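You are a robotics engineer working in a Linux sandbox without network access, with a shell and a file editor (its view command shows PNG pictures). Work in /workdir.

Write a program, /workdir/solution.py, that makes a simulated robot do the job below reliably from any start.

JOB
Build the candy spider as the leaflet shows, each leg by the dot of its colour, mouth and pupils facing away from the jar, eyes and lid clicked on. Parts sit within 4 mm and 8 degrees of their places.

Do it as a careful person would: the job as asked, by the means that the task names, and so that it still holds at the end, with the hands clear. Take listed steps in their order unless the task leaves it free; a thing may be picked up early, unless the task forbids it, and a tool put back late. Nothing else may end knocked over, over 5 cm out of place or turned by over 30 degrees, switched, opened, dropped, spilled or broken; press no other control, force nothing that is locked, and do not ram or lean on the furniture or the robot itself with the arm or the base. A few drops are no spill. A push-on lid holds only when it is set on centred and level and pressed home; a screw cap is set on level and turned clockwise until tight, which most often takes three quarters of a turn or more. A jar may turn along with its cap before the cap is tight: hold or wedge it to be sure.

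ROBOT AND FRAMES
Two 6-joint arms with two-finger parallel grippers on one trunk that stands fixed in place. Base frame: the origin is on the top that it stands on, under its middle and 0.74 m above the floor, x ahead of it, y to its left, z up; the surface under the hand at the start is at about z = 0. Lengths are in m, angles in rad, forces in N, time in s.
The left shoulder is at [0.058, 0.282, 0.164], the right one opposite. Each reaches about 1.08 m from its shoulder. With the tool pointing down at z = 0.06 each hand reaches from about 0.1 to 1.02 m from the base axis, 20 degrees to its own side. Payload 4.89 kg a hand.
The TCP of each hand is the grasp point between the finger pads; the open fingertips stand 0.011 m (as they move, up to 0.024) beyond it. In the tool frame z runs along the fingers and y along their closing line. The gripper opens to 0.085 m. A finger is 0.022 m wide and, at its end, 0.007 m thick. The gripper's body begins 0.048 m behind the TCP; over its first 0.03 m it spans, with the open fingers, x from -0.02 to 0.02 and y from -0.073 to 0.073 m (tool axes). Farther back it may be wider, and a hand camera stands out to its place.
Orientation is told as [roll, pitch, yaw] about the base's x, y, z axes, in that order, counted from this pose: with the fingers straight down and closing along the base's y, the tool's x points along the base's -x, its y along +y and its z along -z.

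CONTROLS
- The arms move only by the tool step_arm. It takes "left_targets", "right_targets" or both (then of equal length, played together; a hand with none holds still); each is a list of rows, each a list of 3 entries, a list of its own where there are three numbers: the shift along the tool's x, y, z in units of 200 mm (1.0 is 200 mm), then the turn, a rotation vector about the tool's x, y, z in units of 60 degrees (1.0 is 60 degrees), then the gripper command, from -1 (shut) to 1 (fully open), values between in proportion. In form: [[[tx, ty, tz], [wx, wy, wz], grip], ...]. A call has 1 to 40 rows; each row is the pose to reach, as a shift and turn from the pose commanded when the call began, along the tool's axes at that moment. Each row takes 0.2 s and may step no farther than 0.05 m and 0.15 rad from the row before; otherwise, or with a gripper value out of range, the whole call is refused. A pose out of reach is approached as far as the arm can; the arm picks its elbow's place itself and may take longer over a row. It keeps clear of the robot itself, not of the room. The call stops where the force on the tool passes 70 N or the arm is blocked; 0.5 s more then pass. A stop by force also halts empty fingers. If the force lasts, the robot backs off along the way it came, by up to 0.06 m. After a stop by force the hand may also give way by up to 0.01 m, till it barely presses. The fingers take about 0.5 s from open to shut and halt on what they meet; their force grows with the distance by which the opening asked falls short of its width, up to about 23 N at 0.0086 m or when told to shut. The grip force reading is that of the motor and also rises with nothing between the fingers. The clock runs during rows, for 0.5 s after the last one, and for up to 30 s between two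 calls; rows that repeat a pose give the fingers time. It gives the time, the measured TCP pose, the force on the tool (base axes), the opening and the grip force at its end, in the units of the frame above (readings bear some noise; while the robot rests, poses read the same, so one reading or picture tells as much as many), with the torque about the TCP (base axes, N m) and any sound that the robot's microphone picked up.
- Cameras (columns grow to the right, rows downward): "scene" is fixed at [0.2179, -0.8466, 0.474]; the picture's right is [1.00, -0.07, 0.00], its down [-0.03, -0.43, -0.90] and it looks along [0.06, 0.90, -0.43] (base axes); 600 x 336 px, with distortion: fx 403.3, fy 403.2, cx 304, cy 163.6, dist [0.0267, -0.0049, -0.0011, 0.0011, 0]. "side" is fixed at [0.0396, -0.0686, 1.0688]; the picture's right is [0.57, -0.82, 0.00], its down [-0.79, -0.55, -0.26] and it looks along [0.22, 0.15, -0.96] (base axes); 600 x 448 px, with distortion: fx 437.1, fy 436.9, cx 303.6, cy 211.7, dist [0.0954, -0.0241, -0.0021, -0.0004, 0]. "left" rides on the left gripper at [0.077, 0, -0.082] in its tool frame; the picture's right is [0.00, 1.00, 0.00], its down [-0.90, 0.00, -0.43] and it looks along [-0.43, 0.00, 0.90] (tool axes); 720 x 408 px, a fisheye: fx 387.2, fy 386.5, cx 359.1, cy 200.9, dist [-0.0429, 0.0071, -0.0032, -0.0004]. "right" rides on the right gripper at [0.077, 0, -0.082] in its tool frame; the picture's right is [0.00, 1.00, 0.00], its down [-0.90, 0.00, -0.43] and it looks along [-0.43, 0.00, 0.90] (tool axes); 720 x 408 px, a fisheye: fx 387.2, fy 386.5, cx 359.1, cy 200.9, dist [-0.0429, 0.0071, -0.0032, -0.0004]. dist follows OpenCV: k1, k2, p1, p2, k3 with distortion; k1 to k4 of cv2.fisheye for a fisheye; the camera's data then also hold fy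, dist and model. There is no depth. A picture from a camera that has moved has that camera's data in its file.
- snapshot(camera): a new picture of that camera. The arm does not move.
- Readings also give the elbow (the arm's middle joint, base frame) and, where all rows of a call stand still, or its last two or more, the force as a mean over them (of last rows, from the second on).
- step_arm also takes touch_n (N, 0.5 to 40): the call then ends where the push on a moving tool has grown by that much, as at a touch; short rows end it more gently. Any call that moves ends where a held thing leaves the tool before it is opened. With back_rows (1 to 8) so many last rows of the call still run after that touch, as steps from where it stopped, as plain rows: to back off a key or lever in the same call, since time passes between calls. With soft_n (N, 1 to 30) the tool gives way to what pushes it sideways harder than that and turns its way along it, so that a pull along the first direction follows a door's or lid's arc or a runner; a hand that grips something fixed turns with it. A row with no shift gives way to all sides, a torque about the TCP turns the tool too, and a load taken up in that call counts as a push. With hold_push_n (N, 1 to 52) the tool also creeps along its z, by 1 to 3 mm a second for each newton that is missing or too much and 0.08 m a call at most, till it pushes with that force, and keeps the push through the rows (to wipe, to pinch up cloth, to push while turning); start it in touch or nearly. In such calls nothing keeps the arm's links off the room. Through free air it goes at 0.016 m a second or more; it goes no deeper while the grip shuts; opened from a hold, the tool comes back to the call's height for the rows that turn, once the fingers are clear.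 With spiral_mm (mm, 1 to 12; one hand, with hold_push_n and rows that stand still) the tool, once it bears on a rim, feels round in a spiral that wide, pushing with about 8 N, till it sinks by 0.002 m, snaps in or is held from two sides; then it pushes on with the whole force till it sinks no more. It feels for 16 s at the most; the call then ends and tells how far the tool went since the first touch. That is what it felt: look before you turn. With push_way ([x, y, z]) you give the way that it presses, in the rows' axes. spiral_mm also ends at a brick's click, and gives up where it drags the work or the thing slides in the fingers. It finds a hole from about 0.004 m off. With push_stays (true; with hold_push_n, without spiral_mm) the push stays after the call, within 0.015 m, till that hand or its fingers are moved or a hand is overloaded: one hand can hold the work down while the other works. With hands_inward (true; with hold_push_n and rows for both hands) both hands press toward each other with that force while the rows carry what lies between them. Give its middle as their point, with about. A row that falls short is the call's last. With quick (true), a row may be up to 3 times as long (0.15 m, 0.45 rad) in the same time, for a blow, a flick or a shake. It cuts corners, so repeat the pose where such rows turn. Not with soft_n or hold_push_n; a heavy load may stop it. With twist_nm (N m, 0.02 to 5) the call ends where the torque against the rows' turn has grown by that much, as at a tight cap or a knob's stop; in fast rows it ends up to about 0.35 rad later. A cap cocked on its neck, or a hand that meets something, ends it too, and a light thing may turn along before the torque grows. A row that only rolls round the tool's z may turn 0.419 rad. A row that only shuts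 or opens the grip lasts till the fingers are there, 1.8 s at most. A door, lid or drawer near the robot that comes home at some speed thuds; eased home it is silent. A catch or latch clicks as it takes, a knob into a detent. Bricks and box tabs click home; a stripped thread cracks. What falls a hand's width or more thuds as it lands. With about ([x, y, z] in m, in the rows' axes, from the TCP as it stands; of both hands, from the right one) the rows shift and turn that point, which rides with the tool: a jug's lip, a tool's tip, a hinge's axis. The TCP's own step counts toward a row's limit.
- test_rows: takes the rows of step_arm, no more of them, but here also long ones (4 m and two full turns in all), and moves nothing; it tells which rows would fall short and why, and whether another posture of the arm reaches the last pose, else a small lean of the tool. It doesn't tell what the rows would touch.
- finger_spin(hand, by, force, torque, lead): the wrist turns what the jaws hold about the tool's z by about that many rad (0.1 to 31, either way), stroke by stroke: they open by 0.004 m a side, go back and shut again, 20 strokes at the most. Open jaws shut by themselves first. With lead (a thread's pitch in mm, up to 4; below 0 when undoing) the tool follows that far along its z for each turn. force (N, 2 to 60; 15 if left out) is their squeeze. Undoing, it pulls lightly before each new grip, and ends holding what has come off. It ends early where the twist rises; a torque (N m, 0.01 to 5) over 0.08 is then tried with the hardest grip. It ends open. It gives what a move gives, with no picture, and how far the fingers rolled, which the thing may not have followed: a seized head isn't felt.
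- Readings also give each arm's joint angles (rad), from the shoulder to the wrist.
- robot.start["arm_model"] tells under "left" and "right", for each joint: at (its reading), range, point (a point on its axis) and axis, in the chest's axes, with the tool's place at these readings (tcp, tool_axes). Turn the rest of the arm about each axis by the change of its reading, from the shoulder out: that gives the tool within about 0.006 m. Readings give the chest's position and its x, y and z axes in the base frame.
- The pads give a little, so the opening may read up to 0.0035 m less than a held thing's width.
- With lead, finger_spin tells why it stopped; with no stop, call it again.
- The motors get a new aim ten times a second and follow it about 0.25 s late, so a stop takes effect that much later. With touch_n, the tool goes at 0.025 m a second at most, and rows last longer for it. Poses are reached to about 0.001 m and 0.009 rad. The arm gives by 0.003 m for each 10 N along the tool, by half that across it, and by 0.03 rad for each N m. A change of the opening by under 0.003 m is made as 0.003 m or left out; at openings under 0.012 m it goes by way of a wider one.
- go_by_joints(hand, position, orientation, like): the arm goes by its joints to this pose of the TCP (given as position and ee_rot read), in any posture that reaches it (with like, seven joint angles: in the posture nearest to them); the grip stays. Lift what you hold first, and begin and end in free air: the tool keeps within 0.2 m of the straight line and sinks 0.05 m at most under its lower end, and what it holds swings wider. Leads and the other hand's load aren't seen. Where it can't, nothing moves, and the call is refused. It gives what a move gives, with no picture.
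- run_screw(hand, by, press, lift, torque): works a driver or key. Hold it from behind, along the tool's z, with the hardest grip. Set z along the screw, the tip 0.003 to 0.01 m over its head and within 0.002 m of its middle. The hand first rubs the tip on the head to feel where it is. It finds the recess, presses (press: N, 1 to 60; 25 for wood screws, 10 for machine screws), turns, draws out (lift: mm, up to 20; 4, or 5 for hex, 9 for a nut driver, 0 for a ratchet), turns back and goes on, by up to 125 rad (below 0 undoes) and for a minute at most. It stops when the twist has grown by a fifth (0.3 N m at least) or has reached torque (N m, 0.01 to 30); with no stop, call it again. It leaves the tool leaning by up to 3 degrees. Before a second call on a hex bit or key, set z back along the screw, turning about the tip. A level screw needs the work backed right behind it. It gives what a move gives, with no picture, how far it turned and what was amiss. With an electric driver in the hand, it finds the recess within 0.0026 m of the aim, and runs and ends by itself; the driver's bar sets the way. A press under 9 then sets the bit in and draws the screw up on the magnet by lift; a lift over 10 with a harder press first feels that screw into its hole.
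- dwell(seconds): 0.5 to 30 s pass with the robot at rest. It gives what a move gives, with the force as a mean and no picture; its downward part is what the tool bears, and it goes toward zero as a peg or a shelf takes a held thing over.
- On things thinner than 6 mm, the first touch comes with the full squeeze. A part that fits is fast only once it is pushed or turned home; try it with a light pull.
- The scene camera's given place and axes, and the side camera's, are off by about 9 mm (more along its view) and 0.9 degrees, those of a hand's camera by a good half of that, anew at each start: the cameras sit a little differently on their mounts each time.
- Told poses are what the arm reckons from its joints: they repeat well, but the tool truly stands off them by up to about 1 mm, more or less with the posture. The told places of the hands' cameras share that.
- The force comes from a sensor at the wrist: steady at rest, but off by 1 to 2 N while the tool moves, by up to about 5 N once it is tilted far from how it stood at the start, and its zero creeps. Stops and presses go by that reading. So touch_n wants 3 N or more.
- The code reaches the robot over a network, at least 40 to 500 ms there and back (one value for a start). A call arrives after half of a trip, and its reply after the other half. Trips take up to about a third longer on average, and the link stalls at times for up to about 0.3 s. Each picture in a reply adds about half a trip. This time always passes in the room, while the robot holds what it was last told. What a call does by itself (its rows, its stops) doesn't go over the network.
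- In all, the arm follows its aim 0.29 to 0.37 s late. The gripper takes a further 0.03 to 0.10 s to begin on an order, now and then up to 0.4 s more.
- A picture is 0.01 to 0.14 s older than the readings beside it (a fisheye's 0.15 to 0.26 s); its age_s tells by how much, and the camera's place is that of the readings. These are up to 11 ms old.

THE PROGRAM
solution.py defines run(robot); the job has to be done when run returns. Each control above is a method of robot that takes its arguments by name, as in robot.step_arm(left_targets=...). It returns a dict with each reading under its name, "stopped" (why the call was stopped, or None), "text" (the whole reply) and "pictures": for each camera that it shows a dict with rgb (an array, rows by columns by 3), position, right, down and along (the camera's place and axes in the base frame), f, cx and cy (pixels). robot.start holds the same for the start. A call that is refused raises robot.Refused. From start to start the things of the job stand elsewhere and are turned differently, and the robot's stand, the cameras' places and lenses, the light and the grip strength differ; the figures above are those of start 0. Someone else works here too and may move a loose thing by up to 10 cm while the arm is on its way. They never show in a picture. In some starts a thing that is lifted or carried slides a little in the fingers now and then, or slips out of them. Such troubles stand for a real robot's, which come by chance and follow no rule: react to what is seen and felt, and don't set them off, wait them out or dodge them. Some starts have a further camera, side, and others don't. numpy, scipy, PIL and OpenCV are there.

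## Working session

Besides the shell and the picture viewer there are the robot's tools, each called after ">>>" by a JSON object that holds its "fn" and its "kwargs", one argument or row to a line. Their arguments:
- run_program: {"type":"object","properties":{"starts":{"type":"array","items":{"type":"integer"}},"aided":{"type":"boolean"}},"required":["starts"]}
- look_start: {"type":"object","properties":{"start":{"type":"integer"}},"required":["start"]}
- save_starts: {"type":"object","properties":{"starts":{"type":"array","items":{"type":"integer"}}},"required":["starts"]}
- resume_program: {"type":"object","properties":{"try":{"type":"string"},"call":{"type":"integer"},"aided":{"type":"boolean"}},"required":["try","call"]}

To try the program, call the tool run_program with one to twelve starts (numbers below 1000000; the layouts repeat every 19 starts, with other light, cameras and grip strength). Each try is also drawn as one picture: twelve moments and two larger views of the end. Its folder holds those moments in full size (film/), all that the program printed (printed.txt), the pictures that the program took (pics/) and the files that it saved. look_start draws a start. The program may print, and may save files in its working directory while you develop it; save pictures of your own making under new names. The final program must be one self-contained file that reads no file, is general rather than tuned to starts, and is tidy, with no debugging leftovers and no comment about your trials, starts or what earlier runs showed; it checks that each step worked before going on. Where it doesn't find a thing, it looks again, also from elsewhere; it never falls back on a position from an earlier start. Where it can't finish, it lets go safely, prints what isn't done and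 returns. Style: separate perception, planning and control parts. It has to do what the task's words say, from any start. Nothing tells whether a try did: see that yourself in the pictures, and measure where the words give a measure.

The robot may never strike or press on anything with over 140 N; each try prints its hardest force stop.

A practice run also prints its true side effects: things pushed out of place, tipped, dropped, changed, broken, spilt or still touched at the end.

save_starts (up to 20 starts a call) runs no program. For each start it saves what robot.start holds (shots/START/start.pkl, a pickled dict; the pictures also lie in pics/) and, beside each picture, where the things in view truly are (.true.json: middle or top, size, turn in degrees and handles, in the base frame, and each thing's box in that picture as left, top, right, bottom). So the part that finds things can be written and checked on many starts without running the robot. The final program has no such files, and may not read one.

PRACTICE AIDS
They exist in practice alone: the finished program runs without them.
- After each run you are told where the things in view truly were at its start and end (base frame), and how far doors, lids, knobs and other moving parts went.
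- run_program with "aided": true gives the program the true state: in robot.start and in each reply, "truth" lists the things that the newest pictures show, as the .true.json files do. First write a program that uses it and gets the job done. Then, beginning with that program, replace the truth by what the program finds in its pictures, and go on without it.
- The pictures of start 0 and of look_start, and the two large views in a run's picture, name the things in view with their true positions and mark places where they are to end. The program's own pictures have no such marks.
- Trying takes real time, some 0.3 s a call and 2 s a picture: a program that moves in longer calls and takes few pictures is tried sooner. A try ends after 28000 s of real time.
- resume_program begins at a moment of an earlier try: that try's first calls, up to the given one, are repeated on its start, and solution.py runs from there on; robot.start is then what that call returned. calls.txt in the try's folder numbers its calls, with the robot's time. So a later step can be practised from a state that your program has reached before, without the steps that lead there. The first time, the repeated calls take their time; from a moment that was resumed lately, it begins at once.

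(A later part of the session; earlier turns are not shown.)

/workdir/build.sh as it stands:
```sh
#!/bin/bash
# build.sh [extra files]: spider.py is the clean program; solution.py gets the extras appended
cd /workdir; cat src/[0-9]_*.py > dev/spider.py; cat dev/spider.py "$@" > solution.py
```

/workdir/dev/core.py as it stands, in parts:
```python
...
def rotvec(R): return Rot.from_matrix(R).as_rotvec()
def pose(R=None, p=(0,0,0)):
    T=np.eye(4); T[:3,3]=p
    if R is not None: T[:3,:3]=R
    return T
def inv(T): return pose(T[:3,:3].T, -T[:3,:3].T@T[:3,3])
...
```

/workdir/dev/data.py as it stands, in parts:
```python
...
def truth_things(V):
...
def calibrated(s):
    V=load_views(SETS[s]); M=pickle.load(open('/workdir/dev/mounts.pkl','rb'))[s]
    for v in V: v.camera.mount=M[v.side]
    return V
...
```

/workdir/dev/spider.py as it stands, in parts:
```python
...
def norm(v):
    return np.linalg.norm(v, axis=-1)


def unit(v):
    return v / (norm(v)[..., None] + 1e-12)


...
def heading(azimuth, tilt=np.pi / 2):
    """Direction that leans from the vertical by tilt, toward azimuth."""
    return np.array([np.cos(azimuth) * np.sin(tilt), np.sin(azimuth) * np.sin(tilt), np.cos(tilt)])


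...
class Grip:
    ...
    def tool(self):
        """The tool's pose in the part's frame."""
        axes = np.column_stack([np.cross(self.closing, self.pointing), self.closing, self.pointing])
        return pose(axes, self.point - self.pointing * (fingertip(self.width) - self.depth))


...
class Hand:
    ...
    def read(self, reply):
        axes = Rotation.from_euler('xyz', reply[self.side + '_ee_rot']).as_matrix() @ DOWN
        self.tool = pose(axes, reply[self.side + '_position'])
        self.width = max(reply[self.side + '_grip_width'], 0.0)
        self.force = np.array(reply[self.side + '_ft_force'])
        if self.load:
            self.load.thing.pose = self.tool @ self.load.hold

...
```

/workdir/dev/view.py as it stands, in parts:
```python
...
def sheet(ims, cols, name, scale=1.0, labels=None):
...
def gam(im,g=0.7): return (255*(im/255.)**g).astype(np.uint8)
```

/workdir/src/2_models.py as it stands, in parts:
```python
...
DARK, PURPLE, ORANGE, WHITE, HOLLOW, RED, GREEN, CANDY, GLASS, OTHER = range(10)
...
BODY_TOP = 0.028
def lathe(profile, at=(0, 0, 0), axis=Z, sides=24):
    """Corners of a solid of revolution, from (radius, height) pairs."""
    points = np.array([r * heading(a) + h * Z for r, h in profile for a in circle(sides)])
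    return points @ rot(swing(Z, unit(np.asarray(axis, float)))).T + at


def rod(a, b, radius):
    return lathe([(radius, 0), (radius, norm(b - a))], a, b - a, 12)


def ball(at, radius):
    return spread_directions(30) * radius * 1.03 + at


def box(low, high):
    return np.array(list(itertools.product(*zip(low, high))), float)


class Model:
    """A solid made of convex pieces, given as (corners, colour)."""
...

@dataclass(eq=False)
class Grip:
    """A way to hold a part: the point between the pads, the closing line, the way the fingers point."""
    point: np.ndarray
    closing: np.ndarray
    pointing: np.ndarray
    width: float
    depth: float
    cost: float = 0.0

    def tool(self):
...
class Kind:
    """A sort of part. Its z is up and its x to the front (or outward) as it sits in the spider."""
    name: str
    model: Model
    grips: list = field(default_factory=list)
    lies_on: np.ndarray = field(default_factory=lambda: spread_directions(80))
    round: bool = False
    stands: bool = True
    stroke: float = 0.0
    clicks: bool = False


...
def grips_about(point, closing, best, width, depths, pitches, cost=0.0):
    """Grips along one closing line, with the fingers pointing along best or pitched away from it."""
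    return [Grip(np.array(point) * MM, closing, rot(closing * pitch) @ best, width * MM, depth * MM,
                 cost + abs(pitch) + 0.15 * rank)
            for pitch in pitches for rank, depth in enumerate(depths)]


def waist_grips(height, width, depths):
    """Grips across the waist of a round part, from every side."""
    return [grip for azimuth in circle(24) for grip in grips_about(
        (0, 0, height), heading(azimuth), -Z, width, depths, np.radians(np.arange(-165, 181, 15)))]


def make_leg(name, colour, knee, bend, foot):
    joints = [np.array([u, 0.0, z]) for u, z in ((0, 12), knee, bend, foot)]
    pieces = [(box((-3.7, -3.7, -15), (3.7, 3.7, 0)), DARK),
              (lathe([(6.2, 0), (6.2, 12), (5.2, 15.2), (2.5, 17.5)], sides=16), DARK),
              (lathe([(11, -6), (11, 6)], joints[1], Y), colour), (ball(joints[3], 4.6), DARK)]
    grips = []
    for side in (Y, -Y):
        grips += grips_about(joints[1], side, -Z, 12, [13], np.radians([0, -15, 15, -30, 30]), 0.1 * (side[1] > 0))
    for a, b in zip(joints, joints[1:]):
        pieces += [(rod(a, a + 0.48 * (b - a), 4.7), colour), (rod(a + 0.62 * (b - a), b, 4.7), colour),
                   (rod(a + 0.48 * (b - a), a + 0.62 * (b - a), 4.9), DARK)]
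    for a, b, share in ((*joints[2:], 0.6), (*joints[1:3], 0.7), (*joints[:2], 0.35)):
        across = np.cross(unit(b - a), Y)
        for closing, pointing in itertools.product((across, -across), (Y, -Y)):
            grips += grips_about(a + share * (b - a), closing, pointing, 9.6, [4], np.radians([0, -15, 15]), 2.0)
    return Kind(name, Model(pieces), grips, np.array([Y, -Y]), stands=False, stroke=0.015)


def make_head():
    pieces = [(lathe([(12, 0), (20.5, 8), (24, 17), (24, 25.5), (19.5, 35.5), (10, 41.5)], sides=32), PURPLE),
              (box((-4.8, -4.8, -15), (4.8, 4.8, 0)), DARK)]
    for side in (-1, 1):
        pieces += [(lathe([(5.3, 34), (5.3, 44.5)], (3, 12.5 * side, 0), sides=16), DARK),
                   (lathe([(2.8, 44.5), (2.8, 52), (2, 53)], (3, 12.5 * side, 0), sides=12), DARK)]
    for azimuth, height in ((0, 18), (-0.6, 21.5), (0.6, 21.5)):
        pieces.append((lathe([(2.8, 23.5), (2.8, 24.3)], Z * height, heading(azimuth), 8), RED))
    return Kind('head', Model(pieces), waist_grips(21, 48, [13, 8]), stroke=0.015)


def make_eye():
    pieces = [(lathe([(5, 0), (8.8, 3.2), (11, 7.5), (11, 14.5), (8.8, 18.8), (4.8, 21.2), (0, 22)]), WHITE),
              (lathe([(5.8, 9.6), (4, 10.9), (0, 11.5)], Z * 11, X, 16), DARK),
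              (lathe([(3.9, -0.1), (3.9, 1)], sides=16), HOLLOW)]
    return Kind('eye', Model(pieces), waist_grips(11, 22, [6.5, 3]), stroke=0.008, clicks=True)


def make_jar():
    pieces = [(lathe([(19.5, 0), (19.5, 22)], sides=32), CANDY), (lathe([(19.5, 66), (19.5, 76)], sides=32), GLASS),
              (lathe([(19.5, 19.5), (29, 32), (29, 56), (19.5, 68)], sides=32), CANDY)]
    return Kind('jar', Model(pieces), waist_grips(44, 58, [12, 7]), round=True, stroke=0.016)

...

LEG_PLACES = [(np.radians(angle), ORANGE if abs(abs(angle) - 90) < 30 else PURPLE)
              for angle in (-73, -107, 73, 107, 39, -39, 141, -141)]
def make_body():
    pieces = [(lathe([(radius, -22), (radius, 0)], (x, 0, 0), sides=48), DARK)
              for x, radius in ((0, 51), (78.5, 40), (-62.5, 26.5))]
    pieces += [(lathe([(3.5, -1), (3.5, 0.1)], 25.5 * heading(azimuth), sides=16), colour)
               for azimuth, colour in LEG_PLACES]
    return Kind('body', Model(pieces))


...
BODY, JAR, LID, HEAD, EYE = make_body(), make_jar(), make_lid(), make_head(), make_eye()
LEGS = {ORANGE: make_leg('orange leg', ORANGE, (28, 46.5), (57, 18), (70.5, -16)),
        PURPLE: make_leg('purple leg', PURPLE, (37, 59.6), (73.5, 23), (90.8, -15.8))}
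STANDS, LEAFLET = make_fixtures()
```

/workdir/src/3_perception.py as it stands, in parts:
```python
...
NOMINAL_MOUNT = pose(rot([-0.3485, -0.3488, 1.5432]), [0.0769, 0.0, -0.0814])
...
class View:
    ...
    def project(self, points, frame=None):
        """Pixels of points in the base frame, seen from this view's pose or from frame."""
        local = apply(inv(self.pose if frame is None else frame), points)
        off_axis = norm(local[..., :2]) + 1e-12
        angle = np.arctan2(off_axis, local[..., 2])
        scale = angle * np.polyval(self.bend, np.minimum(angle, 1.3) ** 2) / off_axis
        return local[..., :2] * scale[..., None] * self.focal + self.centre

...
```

```bash
cd /workdir && cat > /tmp/a.py <<'E'
from data import *
for s in (13,):
    V=calibrated(s); last=None
    for v in V:
        p=v.entry['pic']; C=pose(np.column_stack([p['right'],p['down'],p['along']]),p['position'])
        D=C@inv(NOMINAL_MOUNT)
        mv=None if last is None else ((v.tool[:3,3]-last[:3,3])*1000).round(), None if last is None else rotvec(v.tool[:3,:3]@last[:3,:3].T).round(1)
        print(v.side,str(v.tag)[:10],((D[:3,3]-v.tool[:3,3])*1000).round(1),(rotvec(D[:3,:3]@v.tool[:3,:3].T)*1000).round(1),*mv); last=v.tool
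print({k:(x if k!='rgb' else 0) for k,x in p.items()})
E
./py /tmp/a.py; sed -n 1,60p dev/core.py
```

```text
left over [ 0.4  0.1 -0.5] [ 2.7  1.  -0.6] None None
left over [-0.   0.9 -0.4] [0.8 0.6 0.6] [ -20. -280.    0.] [ 0.  0. -0.]
left over [-0.   0.7 -0.5] [2.1 1.8 0.3] [-260.  -40.    1.] [-0. -0.  0.]
left over [ 0.3  0.9 -0.2] [ 1.8 -0.2  0.7] [ 90. 320.  -1.] [-0.  0. -0.]
right over [-0.2  1.  -0.1] [1.1 0.4 1.7] [ 190. -840.   -1.] [ 0. -0. -0.]
right over [-0.   0.8 -0.3] [ 1.  -0.2  1.3] [-21. 280.   2.] [0. 0. 0.]
right over [-0.2  0.7 -0.3] [ 2.   1.2 -0.8] [-260.   38.    1.] [0. 0. 0.]
right over [-0.   1.2 -0.5] [ 0.5 -0.1  2.4] [  89. -319.   -0.] [ 0. -0. -0.]
left cal [ 0.2  0.6 -0.5] [1.3 1.2 0.5] [  18.  420. -154.] [-0.  -0.3  0. ]
left cal [ 0.2  0.7 -0.5] [-0.3  2.3  0.8] [   2. -220.   -2.] [ 0. -0.  0.]
left cal [-0.   0.6 -0.7] [2.6 0.1 0.4] [ 59. 111. -67.] [-0.  0.  0.]
left cal [-0.1  0.6 -0.7] [0.9 2.2 1.4] [-154.   -1.   81.] [ 0.  -0.3  0. ]
left cal [-0.1  0.5 -0.4] [ 1.1  1.  -1. ] [140. -33. -58.] [ 0.  -0.   1.6]
left cal [-0.2  0.5 -0.4] [1.2 1.2 0.8] [-80.  49.   4.] [-0.5 -0.   0. ]
left cal [ 0.2  0.5 -0.5] [1.3 0.4 0.8] [81. 17. -5.] [-0.   0.8  3. ]
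left cal [ 0.   0.4 -0.4] [0.2 1.5 0.5] [-81. -48.   6.] [0.5 0.  0. ]
left ('head', ( [ 0.1  0.6 -0.2] [1.6 0.4 0.7] [-110.  327.  -26.] [ 0.3  0.7 -1.5]
left ('head', ( [ 0.1  0.6 -0.5] [ 2.2  0.  -0.3] [55. 68.  0.] [ 0.  -0.   2.6]
left ('head', ( [ 0.4  0.3 -0.3] [2.2 0.9 1.3] [-40. -53.  10.] [ 0.9 -0.5  0.8]
left ('head', ( [-0.1  0.4 -0.4] [1.4 1.3 0.6] [27. 64. -8.] [-0.7  0.4  1. ]
left ('eye', (n [ 0.   0.6 -0.6] [0.1 0.5 0. ] [147. -56. -31.] [ 0.4 -0.7 -1. ]
left ('eye', (n [ 0.4  0.5 -0.6] [0.9 2.2 0.3] [-11.  22.  -3.] [0.  0.5 2.7]
left ('eye', (n [ 0.   0.7 -0.4] [1.6 1.3 1.3] [  3. -29.   4.] [0.3 0.3 1.9]
left ('eye', (n [-0.2  0.7 -0. ] [1.8 1.9 1.3] [ 22. -13.  22.] [0.5 0.  2.7]
left ('eye', (n [ 0.3  0.1 -0.5] [2.6 0.8 0. ] [ 33. 186. -27.] [ 0.  -0.4  0.4]
left ('eye', (n [-0.2  0.3 -0.6] [0.7 1.6 1.1] [ 24. -12.  -4.] [-0.5 -0.  -2.7]
left ('eye', (n [-0.2  0.  -0.6] [0.7 2.3 1.7] [-25. -17.   0.] [ 0.  -0.  -1.6]
left ('eye', (n [ 0.   0.5 -0.4] [ 1.6  0.8 -0.2] [ 6. -1.  0.] [-0.  -0.9  2.2]
left ('purple l [ 0.   0.4 -0.5] [ 2.1  2.  -0.4] [-127. -216.   71.] [-0.5  0.9 -0.8]
left ('purple l [ 0.   0.3 -0.4] [0.3 0.4 0.4] [-117.  -32.    1.] [ 0.3 -1.2 -0.2]
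left ('purple l [ 0.1  0.4 -0.6] [0.3 0.1 1.3] [ 87. -30.  10.] [0.2 0.8 0.5]
right cal [-0.1  0.8 -0.3] [2.1 0.2 0.7] [ 61. -82.  21.] [-0.1 -0.2  1. ]
right cal [-0.4  1.1 -0.3] [0.6 1.1 0.3] [  -2. -222.   -1.] [0. 0. 0.]
right cal [-0.1  0.6  0.1] [2.3 0.8 0.4] [ 60. 111. -66.] [-0. -0. -0.]
right cal [-0.1  1.3 -0.5] [1.  0.8 0.8] [-156.   -1.   81.] [ 0.  -0.4  0. ]
right cal [-0.2  0.9 -0.2] [2.3 1.2 0.1] [141. -32. -58.] [ 0.  -0.   1.6]
right cal [-0.4  1.  -0.1] [2.  2.4 1.4] [-80.  48.   5.] [-0.5 -0.   0. ]
right cal [-0.1  0.9 -0.3] [0.5 1.5 1. ] [80. 17. -5.] [-0.   0.8  3. ]
right cal [ 0.1  0.8 -0.2] [0.3 0.7 1.1] [-80. -47.   5.] [0.5 0.  0. ]
right ('jar', (n [-0.1  1.  -0.5] [0.1 2.3 0.3] [ 144. -358.   -8.] [-0.5 -0.4  0. ]
right ('jar', (n [ 0.1  0.8 -0.4] [1.6 0.9 0.3] [ 16. -67. -25.] [ 1.2  0.7 -1.1]
right ('jar', (n [-0.2  0.8 -0.1] [ 1.2  1.4 -0.3] [42. 53. 25.] [-0.7  0.2  0.7]
right ('jar', (n [-0.3  0.9 -0.2] [ 0.8  1.3 -0.6] [-96. -31. -54.] [ 0.7 -1.3 -0.6]
right ('lid', (n [-0.2  0.7 -0.5] [1.5 2.  0.7] [-136.  -10.   -1.] [-0.   1.3  0.3]
right ('lid', (n [ 0.   1.1 -0.5] [1.9 2.1 1.7] [15. 97. 27.] [ 0.  -0.   2.6]
right ('lid', (n [-0.1  0.7 -0.1] [ 0.9  1.5 -0.4] [ -8. -96. -28.] [ 1.2 -0.3 -0.2]
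right ('orange l [-0.1  0.9  0.1] [ 2.5  0.5 -0. ] [ 10. 166.  54.] [-0.  0.  1.]
right ('orange l [ 0.1  0.9 -0.1] [ 1.7  3.  -0.5] [-74. 110. -30.] [-0.9  0.   2.2]
right ('orange l [ 0.1  1.  -0.1] [2.5 1.9 0.3] [ 77. -34.  30.] [ 0.5  0.5 -0.7]
{'position': array([ 0.3904, -0.3296,  0.178 ]), 'right': array([-0.6302, -0.5034,  0.5911]), 'down': array([-0.3068,  0.8609,  0.4059]), 'along': array([-0.7132,  0.0744, -0.697 ]), 'f': 387.2, 'cx': 359.1, 'cy': 200.9, 'fy': 386.5, 'dist': array([-0.0429,  0.0071, -0.0032, -0.0004]), 'model': 'fisheye', 'age_s': 0.192, 'rgb': 0}
import numpy as np, cv2, pickle, time
from scipy.spatial.transform import Rotation as Rot
from scipy.optimize import least_squares
np.set_printoptions(linewidth=200,suppress=True,precision=4)
X, Y, Z = np.eye(3)
DOWN = np.diag([-1.0, 1.0, -1.0])
def rot(v): return Rot.from_rotvec(v).as_matrix()
def rotvec(R): return Rot.from_matrix(R).as_rotvec()
def pose(R=None, p=(0,0,0)):
    T=np.eye(4); T[:3,3]=p
    if R is not None: T[:3,:3]=R
    return T
def inv(T): return pose(T[:3,:3].T, -T[:3,:3].T@T[:3,3])
def apply(T,P): return np.asarray(P)@T[:3,:3].T+T[:3,3]
def down(yaw=0.0, lean=0.0): return rot(Z*yaw)@rot(-Y*lean)@DOWN
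MOUNT = pose(rot([-0.3485,-0.3488,1.5432]), [0.0769,0,-0.0814])
def twist(x): return pose(rot(x[3:6]), x[:3])
class View:
    def __init__(s, pic, tool, mount, width, side):
        s.rgb=pic['rgb']; s.f=np.array([pic['f'],pic['fy']]); s.c=np.array([pic['cx'],pic['cy']]); s.k=np.array(pic['dist'])
        s.tool=tool; s.width=width; s.side=side; s.place(mount)
    def place(s, mount):
        T=s.tool@mount; s.R,s.p=T[:3,:3],T[:3,3]; return s
    def project(s, P):
        q = (np.asarray(P) - s.p) @ s.R
        r = np.hypot(q[...,0], q[...,1]) + 1e-12; t = np.arctan2(r, q[...,2]); t2=t*t
        d = t*(1+t2*(s.k[0]+t2*(s.k[1]+t2*(s.k[2]+t2*s.k[3]))))
        return q[...,:2]*(d/r)[...,None]*s.f + s.c
    def rays(s, uv):
        m = (np.asarray(uv,float)-s.c)/s.f; d = np.hypot(m[...,0],m[...,1])+1e-12; t=d.copy()
        for _ in range(8):
            t2=t*t; t = d/(1+t2*(s.k[0]+t2*(s.k[1]+t2*(s.k[2]+t2*s.k[3]))))
        q = np.concatenate([m*(np.sin(t)/d)[...,None], np.cos(t)[...,None]], -1)
        return q @ s.R.T
    def on_plane(s, uv, z):
        r = s.rays(uv); return s.p + r*((z-s.p[2])/r[...,2])[...,None]
    def ortho(s, centre, ax, ay, nx, ny, res):
        i,j = np.meshgrid((np.arange(nx)-(nx-1)/2)*res, (np.arange(ny)-(ny-1)/2)*res)
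        uv = s.project(np.array(centre)+i[...,None]*np.array(ax)+j[...,None]*np.array(ay)).astype(np.float32)
        return cv2.remap(s.rgb, uv[...,0], uv[...,1], cv2.INTER_CUBIC)
LOG=[]
class Hand:
    def __init__(s, robot, side):
        s.robot,s.side=robot,side; s.mount=MOUNT.copy(); s.take(robot.start); s.opening=min(s.width,0.085)
    def take(s,r):
        s.r=r; k=s.side+'_'
        s.T=pose(Rot.from_euler('xyz',r[k+'ee_rot']).as_matrix()@DOWN, r[k+'position'])
        s.width=r[k+'grip_width']; s.F=np.array(r[k+'ft_force']); s.M=np.array(r[k+'torque']); s.q=np.array(r[k+'joint angles'])
    @property
    def p(s): return s.T[:3,3].copy()
    @property
    def R(s): return s.T[:3,:3].copy()
    def rows(s,T,v=0.045,w=0.14):
        D=inv(s.T)@T; d,rv=D[:3,3],rotvec(D[:3,:3]); g=s.opening/0.0425-1
        n=int(max(1,np.ceil(np.linalg.norm(d)/v),np.ceil(np.linalg.norm(rv)/w)))
        return [[list(d*(i/n)/0.2), list(rv*(i/n)/(np.pi/3)), g] for i in range(1,n+1)]
    def send(s,rows,**kw):
        r=s.robot.step_arm(**{s.side+'_targets':rows},**kw); s.take(r)
        extra=[l for l in r['text'].split('\n') if not l.startswith(('left_','right_','left joints','right joints','chest','time','stopped'))]
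        print('%s t=%.1f'%(s.side,r['time']),s.p,r[s.side+'_ee_rot'],'F',s.F,'M',s.M,'w',s.width,r[s.side+'_gripper_force'],r['stopped'] or '',extra or '',kw or '')
```

```bash
cd /workdir && python - <<'E'
p='src/2_models.py'; s=open(p).read()
a=s.index('def make_leg'); b=s.index('LEG_PLACES =')
s=s[:a]+'''def make_leg(name, colour, knee, bend, foot):
    joints = [np.array([u, 0.0, z]) for u, z in ((0, 12.8), knee, bend, foot)]
    pieces = [(box((-3.7, -3.7, -15), (3.7, 3.7, 0)), DARK),
              (lathe([(6.15, 0), (6.15, 12), (4.6, 17), (1.8, 19.2)], sides=16), DARK),
              (lathe([(10.1, -5.75), (10.7, -5.1), (10.7, 5.1), (10.1, 5.75)], joints[1], Y), colour),
              (ball(joints[2], 4.7), colour), (ball(joints[3], 4.6), colour)]
    grips = []
    for side in (Y, -Y):
        grips += grips_about(joints[1], side, -Z, 12, [13], np.radians([0, -15, 15, -30, 30]), 0.1 * (side[1] > 0))
    for a, b in zip(joints, joints[1:]):
        pieces += [(rod(a, a + 0.47 * (b - a), 4.7), colour), (rod(a + 0.59 * (b - a), b, 4.7), colour),
                   (rod(a + 0.47 * (b - a), a + 0.59 * (b - a), 4.9), DARK)]
    for a, b, share in ((*joints[2:], 0.6), (*joints[1:3], 0.7), (*joints[:2], 0.35)):
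        across = np.cross(unit(b - a), Y)
        for closing, pointing in itertools.product((across, -across), (Y, -Y)):
            grips += grips_about(a + share * (b - a), closing, pointing, 9.6, [4], np.radians([0, -15, 15]), 2.0)
    return Kind(name, Model(pieces), Cue(colour, 0.012, 0.011), grips, np.array([Y, -Y]), stands=False, stroke=0.015)


def make_head():
    skull = [(12, 0), (16.8, 4), (20.5, 9), (23.3, 15), (24, 21), (23.4, 27), (20.7, 33), (15.4, 38), (9, 41.5)]
    pieces = [(lathe(skull, sides=32), PURPLE), (box((-4.8, -4.8, -15), (4.8, 4.8, 0)), DARK)]
    for side in (-1, 1):
        pieces += [(lathe([(5.25, 34), (5.25, 44.4)], (3, 12.7 * side, 0), sides=16), DARK),
                   (lathe([(2.8, 44.4), (2.8, 51.3), (2, 52.4)], (3, 12.7 * side, 0), sides=12), DARK)]
    for azimuth, height in ((0, 18.1), (-0.57, 20.7), (0.57, 20.7)):
        pieces.append((lathe([(2.8, 23.3), (2.8, 24.2)], Z * height, heading(azimuth), 8), RED))
    return Kind('head', Model(pieces), Cue(PURPLE, 0.03, 0.024), waist_grips(21, 48, [13, 8]), stroke=0.015)


def make_eye():
    globe = [(5, 0), (9.2, 3.2), (10.9, 7.5), (11.1, 11), (10.5, 14.5), (9, 18), (5.6, 20.7), (0, 22)]
    pieces = [(lathe(globe), WHITE), (lathe([(6.5, 9.2), (3.9, 10.85), (0, 11.2)], Z * 11.5, X, 16), DARK),
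              (lathe([(1.4, 10.5), (1.4, 11.3)], (0, -1.9, 13.4), X, 10), WHITE),
              (lathe([(3.9, -0.1), (3.9, 1)], sides=16), HOLLOW)]
    return Kind('eye', Model(pieces), Cue(WHITE, 0.015, 0.011), waist_grips(11, 22, [6.5, 3]), stroke=0.008, clicks=True)


def make_jar():
    globe = [(19.4, 19.5), (25.4, 26), (28.3, 34), (29.1, 43), (28.3, 52), (24.7, 60), (19, 69)]
    pieces = [(lathe([(19.4, 0), (19.4, 22)], sides=32), CANDY), (lathe([(19.1, 64), (19.1, 76)], sides=32), GLASS),
              (lathe(globe, sides=32), CANDY)]
    return Kind('jar', Model(pieces), Cue(GREEN, 0.04, 0.027), waist_grips(44, 58, [12, 7]), round=True, stroke=0.016)


def make_lid():
    pieces = [(lathe([(22.7, 0), (22.7, 14.3), (22, 15)], sides=32), DARK), (lathe([(2.2, 14), (2.2, 15.1)], sides=12), WHITE)]
    return Kind('lid', Model(pieces), Cue(DARK, 0.012, 0.023), waist_grips(8, 46, [5]), round=True, stroke=0.009, clicks=True)


'''+s[b:]
s=s.replace("for x, radius in ((0, 51), (78.5, 40), (-62.5, 26.5))]","for x, radius in ((0, 50.7), (78, 39.7), (-62, 26.7))]")
s=s.replace("return Kind('body', Model(pieces))","return Kind('body', Model(pieces), Cue(DARK, BODY_TOP, 0.06))")
s=s.replace("(28, 46.5), (57, 18), (70.5, -16))","(29.3, 47.2), (57.5, 18.5), (71.2, -15.7))").replace("(37, 59.6), (73.5, 23), (90.8, -15.8))","(37.2, 60), (73.6, 22.9), (91, -15.7))")
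s=s.replace('''@dataclass(eq=False)
class Kind:''','''@dataclass
class Cue:
    """How a part shows from afar: as a round patch of a colour, at some height."""
    colour: int
    height: float
    radius: float


@dataclass(eq=False)
class Kind:''').replace('''    model: Model
    grips''','''    model: Model
    cue: Cue
    grips''')
open(p,'w').write(s)
E
./build.sh; cat > /tmp/a.py <<'E'
from data import *; import time
ims=[];lab=[]
for s,name,n in ((8,'eye',1),(13,'eye',1),(14,'eye',0),(4,'head',0),(11,'jar',0),(15,'lid',0)):
    V=calibrated(s); T=truth_things(V)
    tag=sorted({v.tag for v in V if isinstance(v.tag,tuple) and v.tag[0]==name})[n]
    vs=[v for v in V if v.tag==tag]; th=min(T,key=lambda t:norm(t.middle-tag[1])); print(th.t)
    for v in (vs+vs)[:4]:
        c=v.project(th.middle); r=int(1.3*th.kind.model.radius*387/norm(v.pose[:3,3]-th.middle)); k=260/(2*r)
        ims.append(cv2.warpAffine(gam(v.rgb,0.8),np.array([[k,0,(r-c[0])*k],[0,k,(r-c[1])*k]]),(260,260),flags=cv2.INTER_CUBIC)); lab.append(f'{s} {name}')
sheet(ims,4,'ov',1,lab)
E
./py /tmp/a.py
```

```text
{'name': 'googly eye', 'centre': [0.493, 0.477, 0.011], 'size': [0.022, 0.022, 0.022], 'yaw': -156.0, 'tilt': 77, 'foot_top_z': [-0.006, 0.029]}
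{'name': 'googly eye', 'centre': [0.444, 0.382, 0.011], 'size': [0.022, 0.022, 0.022], 'yaw': -170.0, 'tilt': 77, 'foot_top_z': [-0.005, 0.026]}
{'name': 'googly eye', 'centre': [0.328, 0.418, 0.011], 'size': [0.022, 0.022, 0.022], 'yaw': 68.0, 'tilt': 168, 'foot_top_z': [-0.002, 0.024]}
{'name': 'spider head', 'centre': [0.232, 0.293, 0.029], 'size': [0.048, 0.048, 0.068], 'yaw': -100.0, 'tilt': 103, 'foot_top_z': [-0.003, 0.061]}
{'name': 'globe jar', 'centre': [0.308, -0.557, 0.03], 'size': [0.058, 0.058, 0.076], 'yaw': 33.0, 'tilt': 73, 'foot_top_z': [-0.02, 0.079]}
{'name': 'cobweb lid', 'centre': [0.301, -0.445, 0.013], 'size': [0.046, 0.046, 0.015], 'yaw': -176.0, 'tilt': 14, 'foot_top_z': [0.0, 0.026]}
```

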